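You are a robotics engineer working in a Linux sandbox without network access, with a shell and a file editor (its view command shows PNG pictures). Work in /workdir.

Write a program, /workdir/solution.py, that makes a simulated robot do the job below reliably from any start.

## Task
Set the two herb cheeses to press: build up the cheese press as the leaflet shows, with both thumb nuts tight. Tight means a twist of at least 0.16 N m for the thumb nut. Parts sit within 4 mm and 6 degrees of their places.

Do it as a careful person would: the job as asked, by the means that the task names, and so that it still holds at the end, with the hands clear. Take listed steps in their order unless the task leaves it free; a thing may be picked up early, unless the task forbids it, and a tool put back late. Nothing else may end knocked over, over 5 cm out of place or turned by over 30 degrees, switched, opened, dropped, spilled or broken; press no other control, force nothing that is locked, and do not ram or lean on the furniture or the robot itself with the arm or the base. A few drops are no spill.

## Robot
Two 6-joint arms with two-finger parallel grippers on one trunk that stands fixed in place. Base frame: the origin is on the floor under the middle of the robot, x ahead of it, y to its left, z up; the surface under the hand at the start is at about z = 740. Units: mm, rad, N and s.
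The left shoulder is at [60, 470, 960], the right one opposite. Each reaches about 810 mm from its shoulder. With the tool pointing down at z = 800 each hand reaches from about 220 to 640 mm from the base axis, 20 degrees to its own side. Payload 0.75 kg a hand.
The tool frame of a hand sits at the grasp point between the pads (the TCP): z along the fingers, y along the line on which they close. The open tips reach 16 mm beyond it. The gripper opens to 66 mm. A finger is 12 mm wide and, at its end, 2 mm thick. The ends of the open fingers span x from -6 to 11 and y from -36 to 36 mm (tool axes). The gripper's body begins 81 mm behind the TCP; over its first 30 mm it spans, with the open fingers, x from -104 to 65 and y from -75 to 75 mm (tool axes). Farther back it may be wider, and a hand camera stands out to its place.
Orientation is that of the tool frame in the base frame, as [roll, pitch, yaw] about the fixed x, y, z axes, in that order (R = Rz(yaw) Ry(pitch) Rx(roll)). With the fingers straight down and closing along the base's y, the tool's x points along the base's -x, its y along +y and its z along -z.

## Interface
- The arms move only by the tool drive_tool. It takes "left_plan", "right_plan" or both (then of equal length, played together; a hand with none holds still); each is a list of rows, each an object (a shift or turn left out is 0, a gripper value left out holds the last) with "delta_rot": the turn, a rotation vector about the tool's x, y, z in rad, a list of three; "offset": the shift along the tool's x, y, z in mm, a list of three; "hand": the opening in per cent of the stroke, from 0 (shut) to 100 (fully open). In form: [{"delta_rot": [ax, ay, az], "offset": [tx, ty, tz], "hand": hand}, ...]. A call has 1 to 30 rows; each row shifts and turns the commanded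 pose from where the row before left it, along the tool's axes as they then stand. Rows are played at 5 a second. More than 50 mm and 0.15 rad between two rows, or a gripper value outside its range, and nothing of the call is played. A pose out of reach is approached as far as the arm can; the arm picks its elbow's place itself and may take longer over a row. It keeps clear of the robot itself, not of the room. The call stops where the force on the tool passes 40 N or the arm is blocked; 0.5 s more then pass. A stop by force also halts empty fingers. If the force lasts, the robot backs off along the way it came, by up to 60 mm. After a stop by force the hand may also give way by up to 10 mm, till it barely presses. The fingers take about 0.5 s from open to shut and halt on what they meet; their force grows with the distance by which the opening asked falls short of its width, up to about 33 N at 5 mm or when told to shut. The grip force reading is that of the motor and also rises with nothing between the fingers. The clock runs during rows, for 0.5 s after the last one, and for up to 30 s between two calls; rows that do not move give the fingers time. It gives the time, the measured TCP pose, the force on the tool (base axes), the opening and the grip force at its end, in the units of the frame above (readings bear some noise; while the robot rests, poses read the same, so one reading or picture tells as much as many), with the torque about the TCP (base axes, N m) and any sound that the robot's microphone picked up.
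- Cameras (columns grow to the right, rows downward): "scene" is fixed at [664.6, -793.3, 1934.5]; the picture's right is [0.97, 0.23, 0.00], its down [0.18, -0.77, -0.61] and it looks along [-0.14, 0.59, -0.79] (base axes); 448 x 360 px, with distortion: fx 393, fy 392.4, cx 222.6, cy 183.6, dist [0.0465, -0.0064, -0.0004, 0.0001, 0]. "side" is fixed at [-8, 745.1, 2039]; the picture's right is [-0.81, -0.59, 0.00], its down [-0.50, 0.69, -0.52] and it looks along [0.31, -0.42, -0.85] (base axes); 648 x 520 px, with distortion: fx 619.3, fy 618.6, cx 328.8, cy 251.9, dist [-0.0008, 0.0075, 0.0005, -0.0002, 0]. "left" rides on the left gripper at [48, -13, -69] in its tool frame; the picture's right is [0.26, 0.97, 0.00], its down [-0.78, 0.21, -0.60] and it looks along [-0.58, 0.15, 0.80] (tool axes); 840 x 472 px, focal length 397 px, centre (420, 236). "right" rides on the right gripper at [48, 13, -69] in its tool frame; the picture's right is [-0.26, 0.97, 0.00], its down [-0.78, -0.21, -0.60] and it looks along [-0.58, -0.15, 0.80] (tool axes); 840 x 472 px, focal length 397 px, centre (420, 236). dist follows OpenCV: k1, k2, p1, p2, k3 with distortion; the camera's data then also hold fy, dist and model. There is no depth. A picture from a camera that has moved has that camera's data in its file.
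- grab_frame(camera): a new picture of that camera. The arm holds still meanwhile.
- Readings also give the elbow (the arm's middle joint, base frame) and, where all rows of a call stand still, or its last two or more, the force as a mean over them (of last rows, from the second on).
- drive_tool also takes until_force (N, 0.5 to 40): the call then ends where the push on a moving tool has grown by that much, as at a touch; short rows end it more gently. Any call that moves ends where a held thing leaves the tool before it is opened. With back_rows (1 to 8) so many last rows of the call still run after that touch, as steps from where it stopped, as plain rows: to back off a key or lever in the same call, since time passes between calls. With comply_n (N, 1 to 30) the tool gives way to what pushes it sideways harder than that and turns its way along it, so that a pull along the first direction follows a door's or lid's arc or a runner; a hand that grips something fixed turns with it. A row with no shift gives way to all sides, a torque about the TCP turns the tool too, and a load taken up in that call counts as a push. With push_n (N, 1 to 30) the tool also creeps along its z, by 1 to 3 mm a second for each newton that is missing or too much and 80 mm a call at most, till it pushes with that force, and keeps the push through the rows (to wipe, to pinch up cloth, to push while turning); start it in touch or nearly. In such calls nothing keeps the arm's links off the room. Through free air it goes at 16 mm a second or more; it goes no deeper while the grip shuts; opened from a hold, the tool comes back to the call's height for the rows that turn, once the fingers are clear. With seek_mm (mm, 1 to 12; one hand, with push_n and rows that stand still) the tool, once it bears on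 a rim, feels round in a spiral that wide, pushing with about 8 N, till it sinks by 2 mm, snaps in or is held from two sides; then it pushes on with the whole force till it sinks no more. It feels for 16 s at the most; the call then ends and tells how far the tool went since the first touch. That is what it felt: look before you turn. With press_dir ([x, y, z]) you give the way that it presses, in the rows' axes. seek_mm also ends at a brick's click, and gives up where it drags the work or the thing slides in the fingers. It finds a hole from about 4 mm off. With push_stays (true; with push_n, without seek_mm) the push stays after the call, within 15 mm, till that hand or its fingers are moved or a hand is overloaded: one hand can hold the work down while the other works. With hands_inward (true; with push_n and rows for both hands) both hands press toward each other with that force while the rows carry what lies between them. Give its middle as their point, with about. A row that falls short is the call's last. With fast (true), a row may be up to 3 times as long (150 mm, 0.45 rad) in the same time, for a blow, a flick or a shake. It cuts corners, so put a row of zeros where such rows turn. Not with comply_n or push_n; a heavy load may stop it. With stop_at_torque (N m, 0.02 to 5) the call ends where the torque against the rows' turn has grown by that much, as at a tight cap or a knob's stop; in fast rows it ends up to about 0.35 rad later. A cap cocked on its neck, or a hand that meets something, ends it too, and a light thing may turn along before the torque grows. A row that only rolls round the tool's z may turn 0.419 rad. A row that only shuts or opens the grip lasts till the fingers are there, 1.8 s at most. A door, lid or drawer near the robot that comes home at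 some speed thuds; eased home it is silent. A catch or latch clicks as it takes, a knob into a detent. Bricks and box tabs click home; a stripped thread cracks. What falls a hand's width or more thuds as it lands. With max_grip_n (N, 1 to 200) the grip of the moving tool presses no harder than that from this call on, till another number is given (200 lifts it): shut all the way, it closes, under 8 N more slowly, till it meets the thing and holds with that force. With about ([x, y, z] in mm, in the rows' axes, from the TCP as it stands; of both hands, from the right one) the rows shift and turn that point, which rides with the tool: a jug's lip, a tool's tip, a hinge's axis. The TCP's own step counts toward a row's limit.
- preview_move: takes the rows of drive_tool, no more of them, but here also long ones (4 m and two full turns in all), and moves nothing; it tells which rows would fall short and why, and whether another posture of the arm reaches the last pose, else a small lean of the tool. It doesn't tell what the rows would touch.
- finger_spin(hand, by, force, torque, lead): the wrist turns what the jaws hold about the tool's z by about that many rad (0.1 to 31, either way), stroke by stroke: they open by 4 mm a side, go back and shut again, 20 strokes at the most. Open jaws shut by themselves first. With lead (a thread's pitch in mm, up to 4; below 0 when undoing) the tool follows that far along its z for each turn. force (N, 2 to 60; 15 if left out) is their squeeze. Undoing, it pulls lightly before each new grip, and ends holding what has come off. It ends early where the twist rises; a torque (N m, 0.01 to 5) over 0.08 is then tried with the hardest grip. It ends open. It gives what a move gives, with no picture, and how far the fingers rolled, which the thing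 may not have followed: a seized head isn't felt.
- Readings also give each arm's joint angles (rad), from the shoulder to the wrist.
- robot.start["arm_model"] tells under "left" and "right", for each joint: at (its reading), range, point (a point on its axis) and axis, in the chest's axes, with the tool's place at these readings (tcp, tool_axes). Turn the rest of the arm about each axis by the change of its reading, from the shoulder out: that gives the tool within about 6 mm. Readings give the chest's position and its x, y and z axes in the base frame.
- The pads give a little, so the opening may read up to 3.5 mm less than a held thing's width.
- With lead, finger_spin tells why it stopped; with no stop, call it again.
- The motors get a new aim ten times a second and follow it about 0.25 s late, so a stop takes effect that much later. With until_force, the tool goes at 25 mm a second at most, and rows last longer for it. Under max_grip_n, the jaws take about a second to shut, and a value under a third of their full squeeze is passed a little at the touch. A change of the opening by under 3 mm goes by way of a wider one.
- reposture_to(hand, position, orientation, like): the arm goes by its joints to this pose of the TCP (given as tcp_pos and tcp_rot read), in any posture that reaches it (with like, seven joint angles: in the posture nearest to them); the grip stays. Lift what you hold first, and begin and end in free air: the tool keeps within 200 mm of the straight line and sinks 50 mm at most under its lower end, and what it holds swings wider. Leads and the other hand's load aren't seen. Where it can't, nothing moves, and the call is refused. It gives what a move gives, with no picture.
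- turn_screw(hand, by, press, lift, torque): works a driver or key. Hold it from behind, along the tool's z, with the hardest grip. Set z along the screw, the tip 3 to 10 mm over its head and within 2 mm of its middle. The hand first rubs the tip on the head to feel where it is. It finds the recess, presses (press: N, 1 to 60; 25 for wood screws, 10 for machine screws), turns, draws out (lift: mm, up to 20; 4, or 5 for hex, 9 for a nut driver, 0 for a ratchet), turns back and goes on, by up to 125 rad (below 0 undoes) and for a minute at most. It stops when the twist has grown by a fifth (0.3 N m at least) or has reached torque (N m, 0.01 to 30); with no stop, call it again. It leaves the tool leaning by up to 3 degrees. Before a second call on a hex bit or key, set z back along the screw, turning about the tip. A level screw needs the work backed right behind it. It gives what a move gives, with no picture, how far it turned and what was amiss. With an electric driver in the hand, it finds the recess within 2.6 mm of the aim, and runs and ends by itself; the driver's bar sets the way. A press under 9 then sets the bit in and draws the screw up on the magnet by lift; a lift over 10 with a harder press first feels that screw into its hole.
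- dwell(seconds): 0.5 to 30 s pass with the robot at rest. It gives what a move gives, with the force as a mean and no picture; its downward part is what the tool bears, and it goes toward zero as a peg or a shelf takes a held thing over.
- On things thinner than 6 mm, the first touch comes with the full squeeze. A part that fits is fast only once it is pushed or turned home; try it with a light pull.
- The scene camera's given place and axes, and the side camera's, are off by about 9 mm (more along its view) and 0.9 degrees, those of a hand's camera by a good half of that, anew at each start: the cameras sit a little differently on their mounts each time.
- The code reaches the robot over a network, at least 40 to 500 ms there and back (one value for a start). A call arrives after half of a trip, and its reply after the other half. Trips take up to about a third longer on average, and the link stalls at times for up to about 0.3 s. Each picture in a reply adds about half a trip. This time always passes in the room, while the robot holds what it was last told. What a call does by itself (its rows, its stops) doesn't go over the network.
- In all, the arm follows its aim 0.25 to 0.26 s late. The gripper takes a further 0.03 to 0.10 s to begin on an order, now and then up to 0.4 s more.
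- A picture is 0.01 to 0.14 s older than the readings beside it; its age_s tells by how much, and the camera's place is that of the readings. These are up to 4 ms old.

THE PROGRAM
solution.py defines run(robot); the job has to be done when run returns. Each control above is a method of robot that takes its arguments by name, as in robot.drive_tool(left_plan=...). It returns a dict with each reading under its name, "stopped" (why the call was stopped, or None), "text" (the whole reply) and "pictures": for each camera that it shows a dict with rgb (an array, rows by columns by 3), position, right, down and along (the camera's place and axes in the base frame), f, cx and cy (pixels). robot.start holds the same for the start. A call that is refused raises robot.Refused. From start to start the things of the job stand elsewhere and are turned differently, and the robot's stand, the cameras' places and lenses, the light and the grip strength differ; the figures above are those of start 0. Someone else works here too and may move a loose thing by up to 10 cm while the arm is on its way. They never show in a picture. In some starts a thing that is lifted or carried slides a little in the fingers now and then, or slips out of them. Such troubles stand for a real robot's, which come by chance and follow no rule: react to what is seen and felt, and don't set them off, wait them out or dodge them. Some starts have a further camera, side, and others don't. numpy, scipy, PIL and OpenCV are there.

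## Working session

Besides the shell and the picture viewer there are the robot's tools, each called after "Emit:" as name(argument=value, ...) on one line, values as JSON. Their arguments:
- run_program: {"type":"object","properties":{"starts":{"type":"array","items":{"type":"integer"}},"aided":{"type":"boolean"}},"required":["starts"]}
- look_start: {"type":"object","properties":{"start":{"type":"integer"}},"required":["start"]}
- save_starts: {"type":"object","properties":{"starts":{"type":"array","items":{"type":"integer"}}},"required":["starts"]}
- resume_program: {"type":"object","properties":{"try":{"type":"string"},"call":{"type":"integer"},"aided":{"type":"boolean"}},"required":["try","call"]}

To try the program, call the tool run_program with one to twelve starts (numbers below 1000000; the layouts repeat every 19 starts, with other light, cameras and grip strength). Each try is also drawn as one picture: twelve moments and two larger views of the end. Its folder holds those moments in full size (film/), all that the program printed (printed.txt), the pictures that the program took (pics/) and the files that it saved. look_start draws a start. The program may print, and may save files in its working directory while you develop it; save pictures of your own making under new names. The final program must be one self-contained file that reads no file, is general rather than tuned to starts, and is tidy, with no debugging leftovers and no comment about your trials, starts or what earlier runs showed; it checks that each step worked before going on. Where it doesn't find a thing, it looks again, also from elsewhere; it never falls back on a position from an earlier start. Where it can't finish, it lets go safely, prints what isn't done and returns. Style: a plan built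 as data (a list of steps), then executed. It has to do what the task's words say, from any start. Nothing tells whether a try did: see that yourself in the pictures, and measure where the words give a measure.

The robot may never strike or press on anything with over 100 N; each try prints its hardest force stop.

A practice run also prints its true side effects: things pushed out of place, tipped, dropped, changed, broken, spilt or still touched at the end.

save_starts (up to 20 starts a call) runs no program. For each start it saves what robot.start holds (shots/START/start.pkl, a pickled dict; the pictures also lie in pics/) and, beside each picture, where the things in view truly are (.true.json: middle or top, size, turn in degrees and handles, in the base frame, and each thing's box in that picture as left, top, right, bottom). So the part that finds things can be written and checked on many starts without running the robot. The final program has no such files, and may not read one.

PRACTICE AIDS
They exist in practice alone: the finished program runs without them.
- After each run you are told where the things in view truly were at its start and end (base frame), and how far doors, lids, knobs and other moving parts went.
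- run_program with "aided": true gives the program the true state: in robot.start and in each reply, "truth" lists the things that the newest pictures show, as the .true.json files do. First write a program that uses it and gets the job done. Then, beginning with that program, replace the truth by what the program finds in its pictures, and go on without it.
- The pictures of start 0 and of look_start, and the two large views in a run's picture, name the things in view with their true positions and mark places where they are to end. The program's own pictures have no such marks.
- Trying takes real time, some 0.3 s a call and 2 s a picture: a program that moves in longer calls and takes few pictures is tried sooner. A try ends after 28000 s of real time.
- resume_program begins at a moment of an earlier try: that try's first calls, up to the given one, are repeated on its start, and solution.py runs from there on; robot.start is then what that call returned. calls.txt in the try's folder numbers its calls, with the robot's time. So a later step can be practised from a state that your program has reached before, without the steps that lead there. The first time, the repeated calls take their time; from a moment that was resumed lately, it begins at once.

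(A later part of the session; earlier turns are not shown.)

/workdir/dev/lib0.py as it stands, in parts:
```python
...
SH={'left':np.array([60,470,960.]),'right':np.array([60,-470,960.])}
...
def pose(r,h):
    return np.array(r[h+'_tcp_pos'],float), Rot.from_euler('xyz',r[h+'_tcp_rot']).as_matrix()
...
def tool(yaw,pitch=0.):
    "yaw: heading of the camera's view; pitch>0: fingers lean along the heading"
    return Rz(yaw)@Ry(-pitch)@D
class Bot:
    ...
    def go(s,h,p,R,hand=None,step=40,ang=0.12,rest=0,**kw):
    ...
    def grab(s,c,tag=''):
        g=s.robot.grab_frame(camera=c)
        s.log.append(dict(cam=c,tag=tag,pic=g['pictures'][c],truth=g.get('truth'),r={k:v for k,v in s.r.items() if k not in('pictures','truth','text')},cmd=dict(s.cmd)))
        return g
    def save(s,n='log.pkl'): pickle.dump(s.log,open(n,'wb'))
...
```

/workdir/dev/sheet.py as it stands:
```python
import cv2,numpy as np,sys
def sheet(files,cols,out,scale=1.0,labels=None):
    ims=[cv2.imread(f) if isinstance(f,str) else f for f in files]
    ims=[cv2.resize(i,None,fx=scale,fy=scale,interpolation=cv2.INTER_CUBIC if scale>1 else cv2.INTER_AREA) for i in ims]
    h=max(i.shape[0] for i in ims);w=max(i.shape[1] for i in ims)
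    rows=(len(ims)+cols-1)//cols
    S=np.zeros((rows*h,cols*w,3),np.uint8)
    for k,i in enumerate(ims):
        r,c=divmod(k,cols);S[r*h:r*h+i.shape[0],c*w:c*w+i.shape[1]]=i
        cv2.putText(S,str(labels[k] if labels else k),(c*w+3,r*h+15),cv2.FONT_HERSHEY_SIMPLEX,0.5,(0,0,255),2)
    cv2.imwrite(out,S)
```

View /workdir/view/a.png

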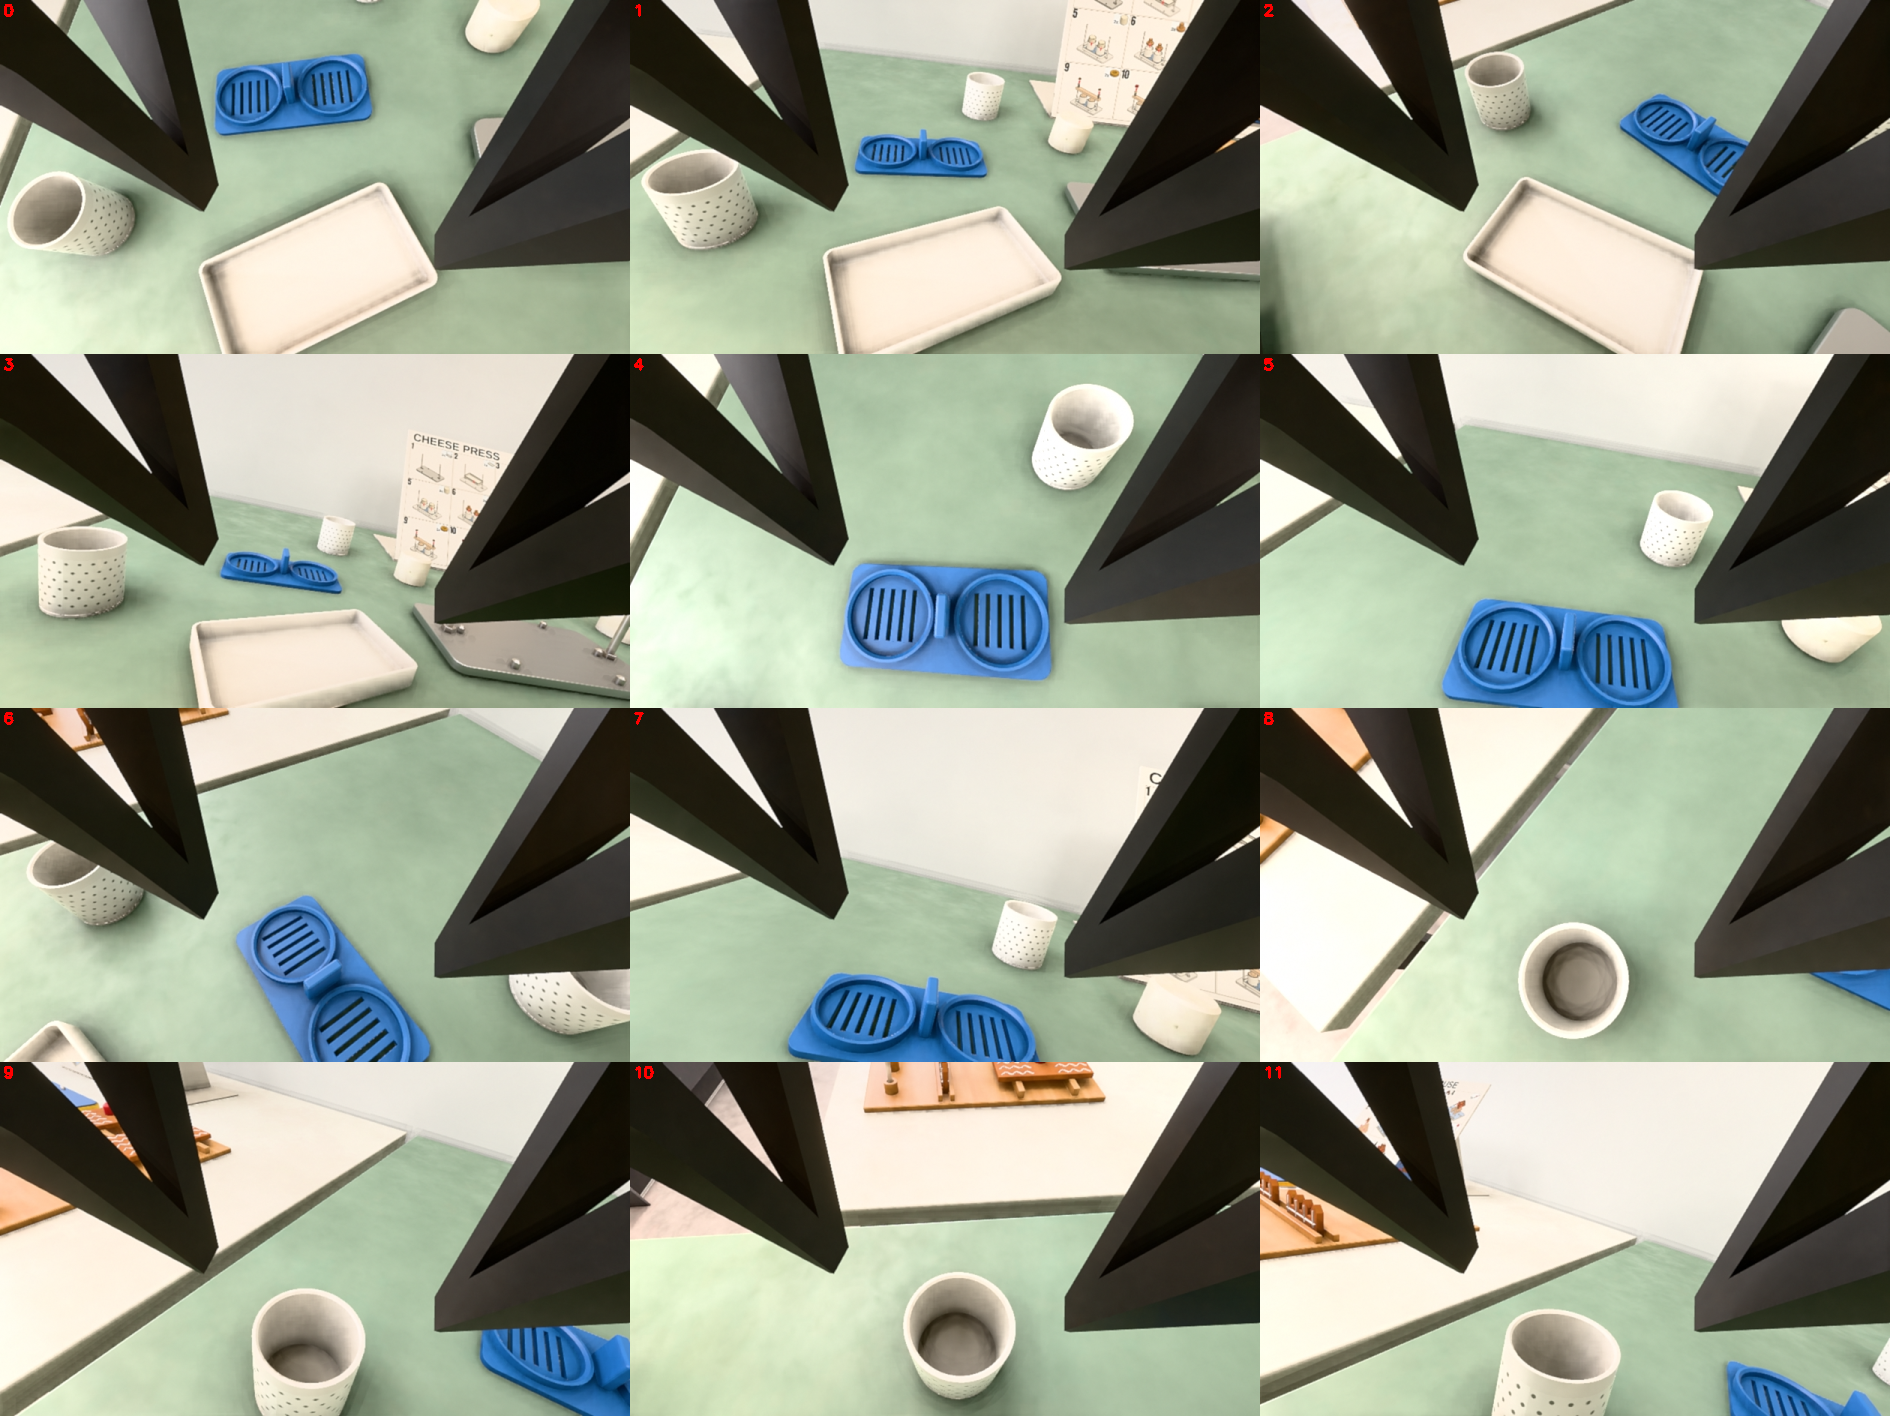

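View /workdir/view/b.png

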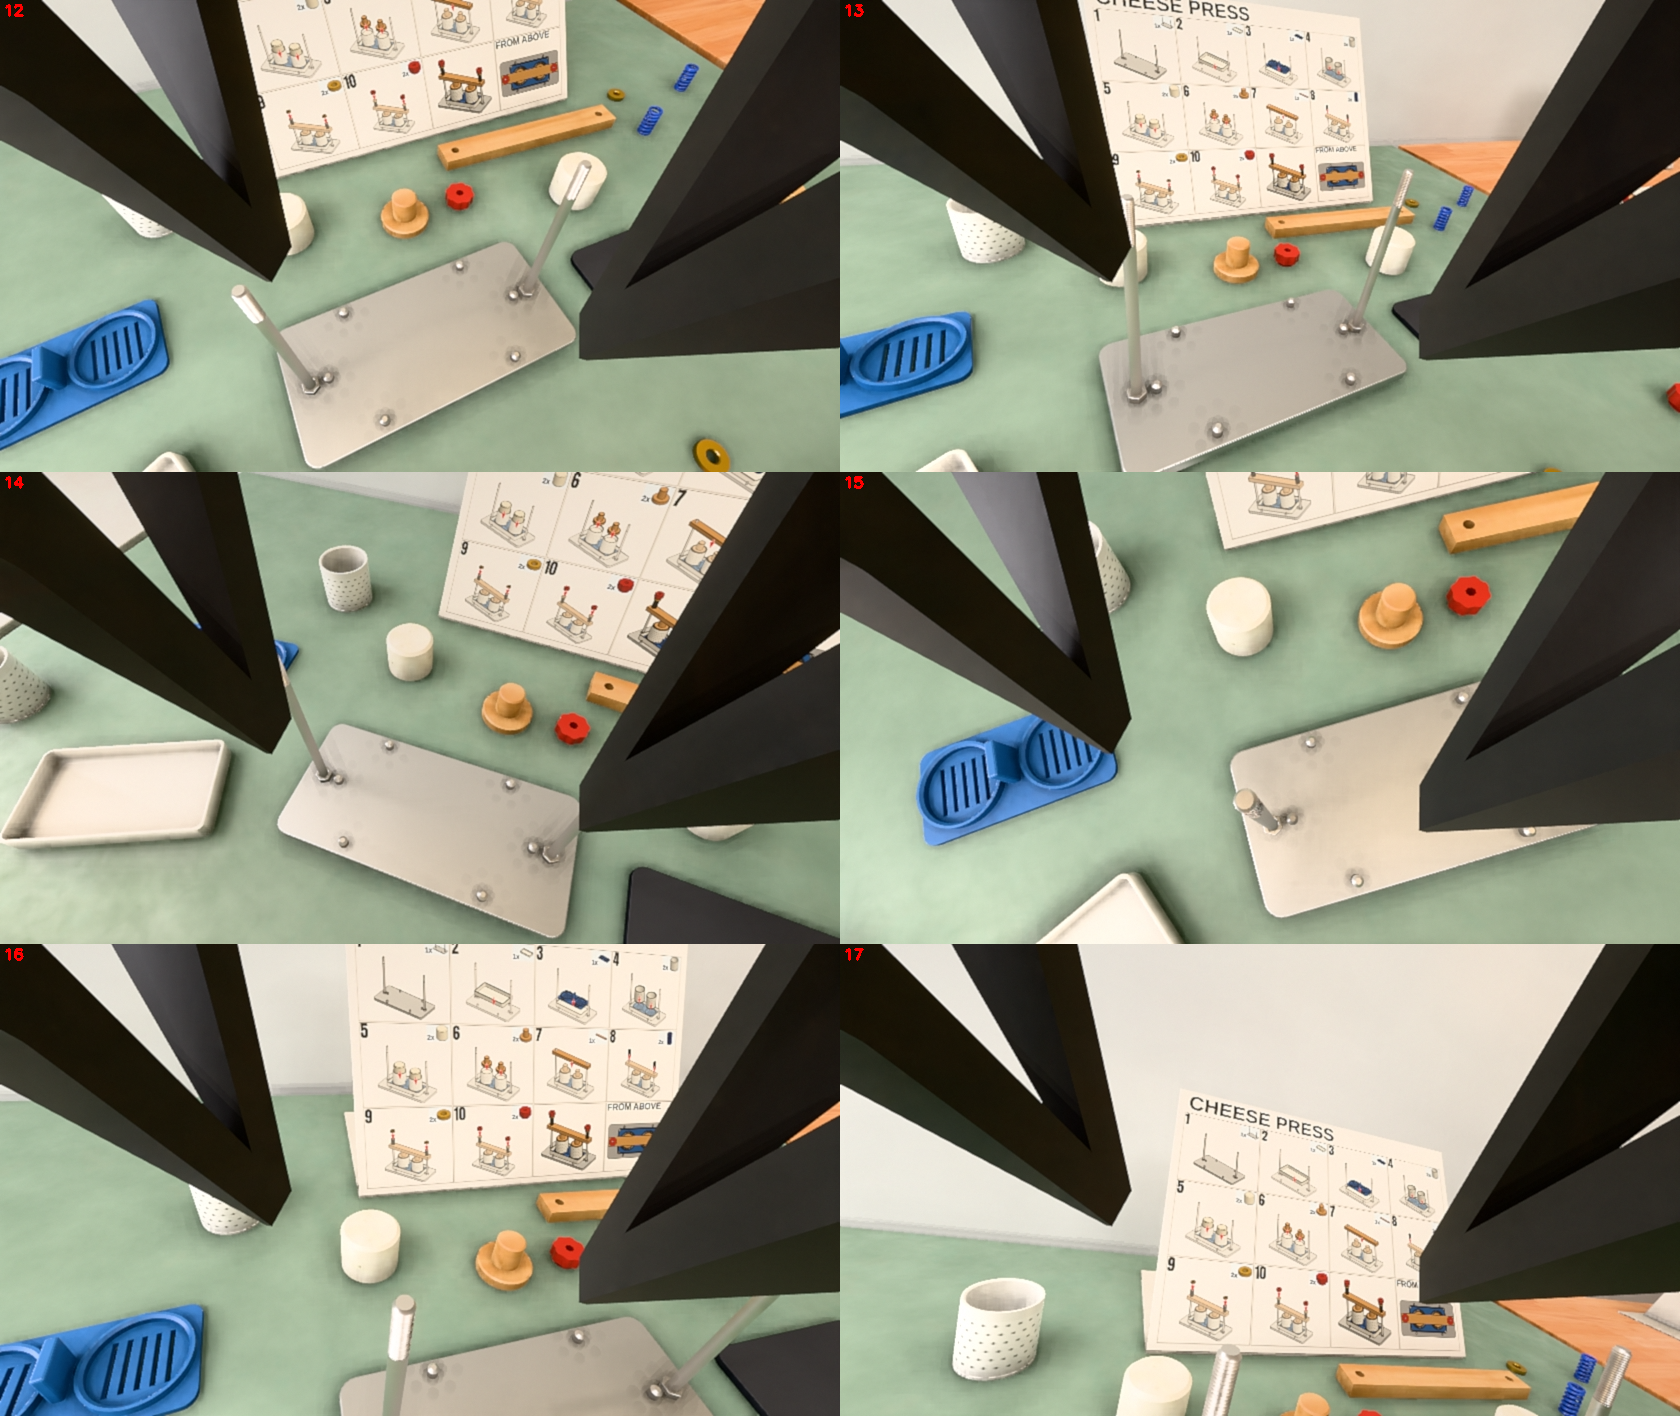

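View /workdir/view/c.png

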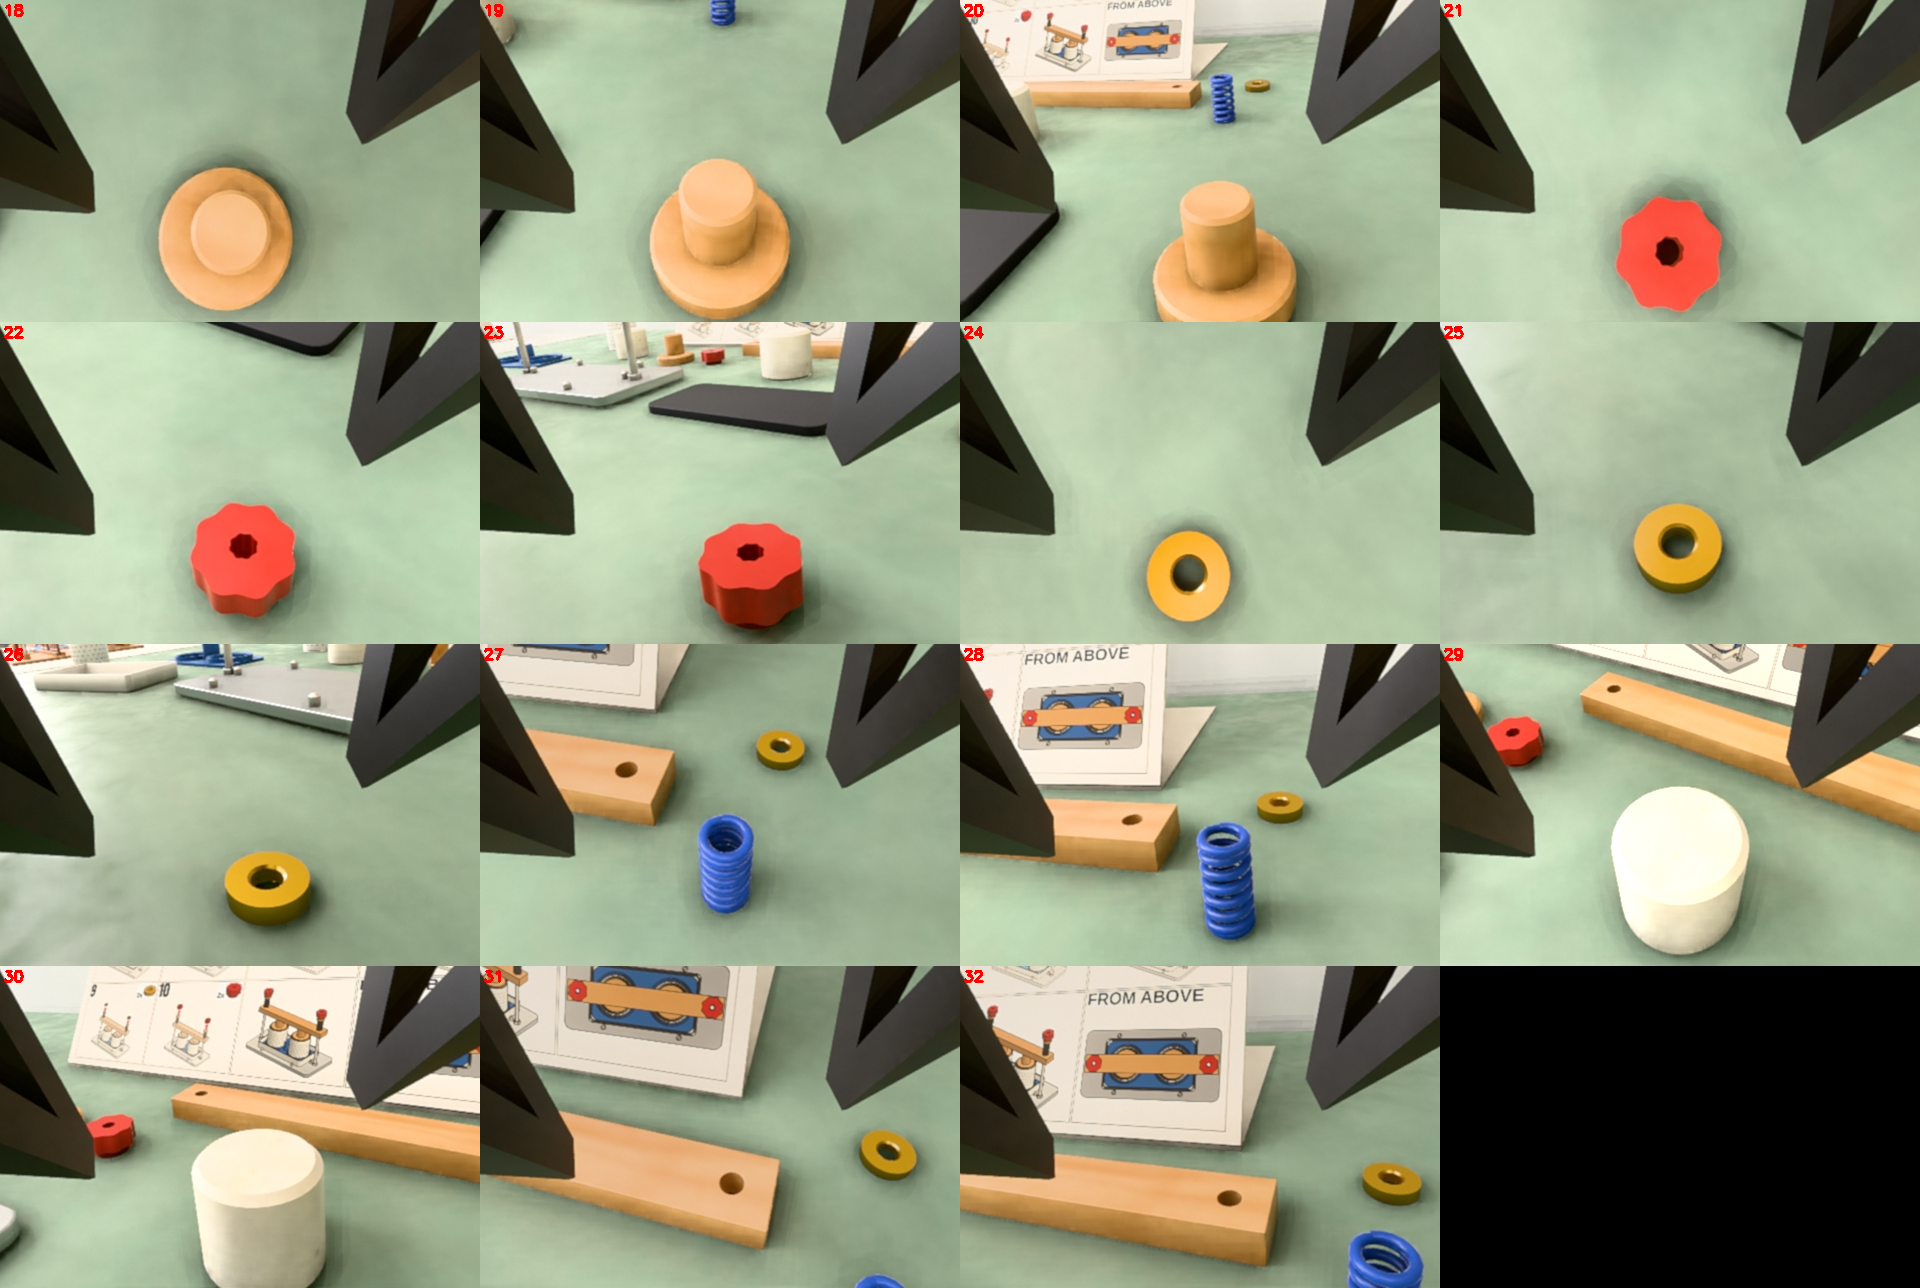

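```bash
cd /workdir; cat > solution.py <<'E'
import sys,os
sys.path.insert(0,'/workdir/dev')
from lib0 import *
def run(robot):
    b=Bot(robot)
    b.go('left',[330,250,1050],tool(-0.6))
    b.go('left',[380,170,1010],tool(-1.57,0.9))
    for y in (0,-0.8,-1.57,-2.3,1.57,0.8):
        b.go('right',[380,-150,1000],tool(y))
        b.grab('left','grip')
    for o in (80,60,40,20,0,100):
        b.go('right',[380,-150,1000],tool(0.8),hand=o,rest=3)
        b.grab('right','fing');print(b.r['right_opening'],b.r['right_grasp_force'])
        if o in(0,40): b.grab('left','grip')
    b.go('left',[330,300,1000],tool(-0.3))
    for o in (80,60,40,20,0,100):
        b.go('left',[330,300,1000],tool(-0.3),hand=o,rest=3)
        b.grab('left','fing');print(b.r['left_opening'],b.r['left_grasp_force'])
    b.save()
E
cd dev; python3 -c "
import pickle,numpy as np
from lib0 import *
import json,glob
for i in range(19):
    d=pickle.load(open(f'../shots/{i}/start.pkl','rb'))
    T={}
    for f in glob.glob(f'../shots/{i}/pics/*.true.json'):
        for t in json.load(open(f))['things']: T[(t['name'],tuple(t['centre']))]=t
    B=[t for t in T.values() if 'base' in t['name']][0];S=[t for t in T.values() if 'slate' in t['name']]
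    c=np.array(B['centre'][:2]);a=np.radians(B['yaw']);u=np.array([np.cos(a),np.sin(a)])*108
    print(i,[ [int(np.linalg.norm(p-SH[h][:2])) for h in SH] for p in (c,c+u,c-u)],S and (S[0]['centre'],S[0]['yaw']),[(d['pictures'][h]['f'],'dist' in d['pictures'][h]) for h in SH], [(pose(d,h)[1].T@(d['pictures'][h]['position']-pose(d,h)[0])).round(1) for h in SH])
"
```

```text
0 [[538, 706], [618, 623], [470, 795]] ([450.0, -140.0, 744.0], -90.0) [(397.1, False), (397.1, False)] [array([ 46.4, -14.3, -70.4]), array([ 48.1,  13.3, -68.3])]
1 [[555, 571], [626, 632], [497, 526]] [] [(397.1, False), (397.1, False)] [array([ 46.9, -14.1, -70.1]), array([ 47.9,  13.2, -68.5])]
2 [[599, 479], [650, 548], [564, 426]] [] [(397.1, False), (397.1, False)] [array([ 47. , -14.1, -70.4]), array([ 48. ,  13.2, -68.5])]
3 [[695, 517], [674, 423], [732, 616]] [] [(397.1, False), (397.1, False)] [array([ 48.9, -11.7, -70.3]), array([ 47.3,  12.4, -68.7])]
4 [[656, 580], [657, 688], [673, 473]] [] [(397.1, False), (397.1, False)] [array([ 49. , -11. , -70.3]), array([ 47.2,  12.6, -68.6])]
5 [[519, 616], [626, 599], [412, 651]] [] [(397.1, False), (397.1, False)] [array([ 49.5, -13.1, -70.4]), array([ 47.5,  13.1, -68.6])]
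6 [[653, 568], [734, 484], [581, 660]] [] [(397.1, False), (397.1, False)] [array([ 46.4, -11.8, -70.1]), array([ 48.5,  12.4, -68.5])]
7 [[699, 613], [788, 553], [615, 684]] [] [(397.1, False), (397.1, False)] [array([ 48.5, -10.6, -70.4]), array([ 47.4,  12.1, -68.5])]
8 [[575, 553], [559, 660], [610, 447]] [] [(397.1, False), (397.1, False)] [array([ 47. , -14.2, -70.2]), array([ 48.2,  13.6, -68.4])]
9 [[620, 521], [670, 604], [586, 450]] [] [(397.1, False), (397.1, False)] [array([ 46.5, -13.5, -70.3]), array([ 47.9,  12.8, -68.9])]
10 [[604, 515], [556, 462], [666, 584]] [] [(397.1, False), (397.1, False)] [array([ 49.2, -12.2, -70. ]), array([ 47.5,  12.5, -68.8])]
11 [[594, 517], [692, 436], [500, 605]] [] [(397.1, False), (397.1, False)] [array([ 47.5, -10.9, -70.1]), array([ 47.9,  11.9, -68.5])]
12 [[670, 616], [757, 549], [590, 694]] [] [(397.1, False), (397.1, False)] [array([ 47.1, -14. , -70.3]), array([ 48.1,  13.2, -68.7])]
13 [[554, 624], [456, 621], [655, 646]] [] [(397.1, False), (397.1, False)] [array([ 45.9, -12.3, -70.2]), array([ 48.3,  12.7, -68.2])]
14 [[654, 629], [733, 551], [584, 715]] [] [(397.1, False), (397.1, False)] [array([ 46.8, -10.7, -70.5]), array([ 48.3,  12.1, -68.3])]
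15 [[547, 616], [472, 579], [631, 668]] [] [(397.1, False), (397.1, False)] [array([ 46.3, -13.2, -70.6]), array([ 48.2,  12.8, -68.5])]
16 [[690, 533], [738, 626], [655, 446]] [] [(397.1, False), (397.1, False)] [array([ 46.1, -13. , -70.2]), array([ 48.1,  12.7, -68.3])]
17 [[501, 668], [397, 728], [606, 621]] [] [(397.1, False), (397.1, False)] [array([ 49.6, -13.1, -70.3]), array([ 47.1,  12.7, -68.6])]
18 [[506, 653], [614, 628], [398, 695]] [] [(397.1, False), (397.1, False)] [array([ 49.1, -14.1, -70.3]), array([ 44.4,  12.5, -64.8])]
```

Emit:
run_program(starts=[0], aided=true)

```text
start 0: the program ran to its end; ended at 43 s after 41 calls; force stops 0; side effects: none; picture: runs/006_start0/film.png
truly, at the start (base frame, mm): cheese press base middle [462.0, 111.0, 830.0], turned -88.0 degrees; whey tray middle [377.0, 380.0, 751.0], turned 116.0 degrees; draining grid middle [556.0, 411.0, 757.0], turned -84.0 degrees; pressing bar middle [660.0, -122.0, 748.0], turned -93.0 degrees; cheese mould middle [711.0, 325.0, 770.0], turned -90.0 degrees; herb cheese middle [627.0, 200.0, 763.0], turned -71.0 degrees; wooden follower middle [449.0, -313.0, 760.0], turned -93.0 degrees; press spring middle [671.0, -397.0, 758.0], turned -148.0 degrees; cheese mould middle [417.0, 582.0, 770.0], turned 97.0 degrees; herb cheese middle [559.0, -118.0, 763.0], turned 107.0 degrees; wooden follower middle [599.0, 77.0, 760.0], turned 92.0 degrees; press spring middle [615.0, -278.0, 758.0], turned 55.0 degrees; brass washer middle [693.0, -294.0, 743.0], turned -138.0 degrees; thumb nut middle [599.0, 10.0, 749.0], turned -102.0 degrees; thumb nut middle [285.0, -253.0, 749.0], turned 118.0 degrees; cheese slate middle [450.0, -140.0, 744.0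], turned -90.0 degrees
truly, at the end (base frame, mm): cheese press base middle [462.0, 111.0, 830.0], turned -88.0 degrees; whey tray middle [377.0, 380.0, 751.0], turned 116.0 degrees; draining grid middle [556.0, 411.0, 757.0], turned -84.0 degrees; pressing bar middle [660.0, -122.0, 748.0], turned -93.0 degrees; cheese mould middle [711.0, 325.0, 770.0], turned -90.0 degrees; herb cheese middle [627.0, 200.0, 763.0], turned -71.0 degrees; wooden follower middle [449.0, -313.0, 760.0], turned -93.0 degrees; press spring middle [671.0, -397.0, 758.0], turned -148.0 degrees; brass washer middle [288.0, -54.0, 743.0], turned -68.0 degrees; cheese mould middle [417.0, 582.0, 770.0], turned 97.0 degrees; herb cheese middle [559.0, -118.0, 763.0], turned 107.0 degrees; wooden follower middle [599.0, 77.0, 760.0], turned 92.0 degrees; press spring middle [615.0, -278.0, 758.0], turned 55.0 degrees; brass washer middle [693.0, -294.0, 743.0], turned -138.0 degrees; thumb nut middle [599.0, 10.0, 749.0], turned -102.0 degrees; thumb nut middle [285.0, -253.0, 749.0], turned 118.0 degrees
   >> right hand out of reach, approached as far as the arm can: row 1 (row 1: joint 6 at its end (1 is at the shoulder); short by 1.0 mm and 0.105 rad)
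   >> right hand out of reach, approached as far as the arm can: row 1 (row 1: joint 6 at its end (1 is at the shoulder); short by 1.0 mm and 0.105 rad)
53.0 0.1
39.9 0.1
26.1 0.0
13.1 0.1
0.0 25.8
66.0 0.0
52.9 0.1
39.9 0.0
25.8 0.1
12.8 0.1
0.0 25.3
66.0 0.0
```

```bash
cd /workdir/dev; python3 -c "
from sheet import *
import pickle
L=pickle.load(open('../runs/006_start0/log.pkl','rb'))
g=lambda l:(255*(l['pic']['rgb'][::-1,::-1,::-1]/255.)**0.6).astype(np.uint8)
sheet([g(l)[:,150:690] for l in L if l['tag']=='grip'],3,'../view/a.png',1)
sheet([g(l) for l in L if l['tag']=='fing'][:6],3,'../view/b.png',0.6)
"
```

```text
(no output)
```

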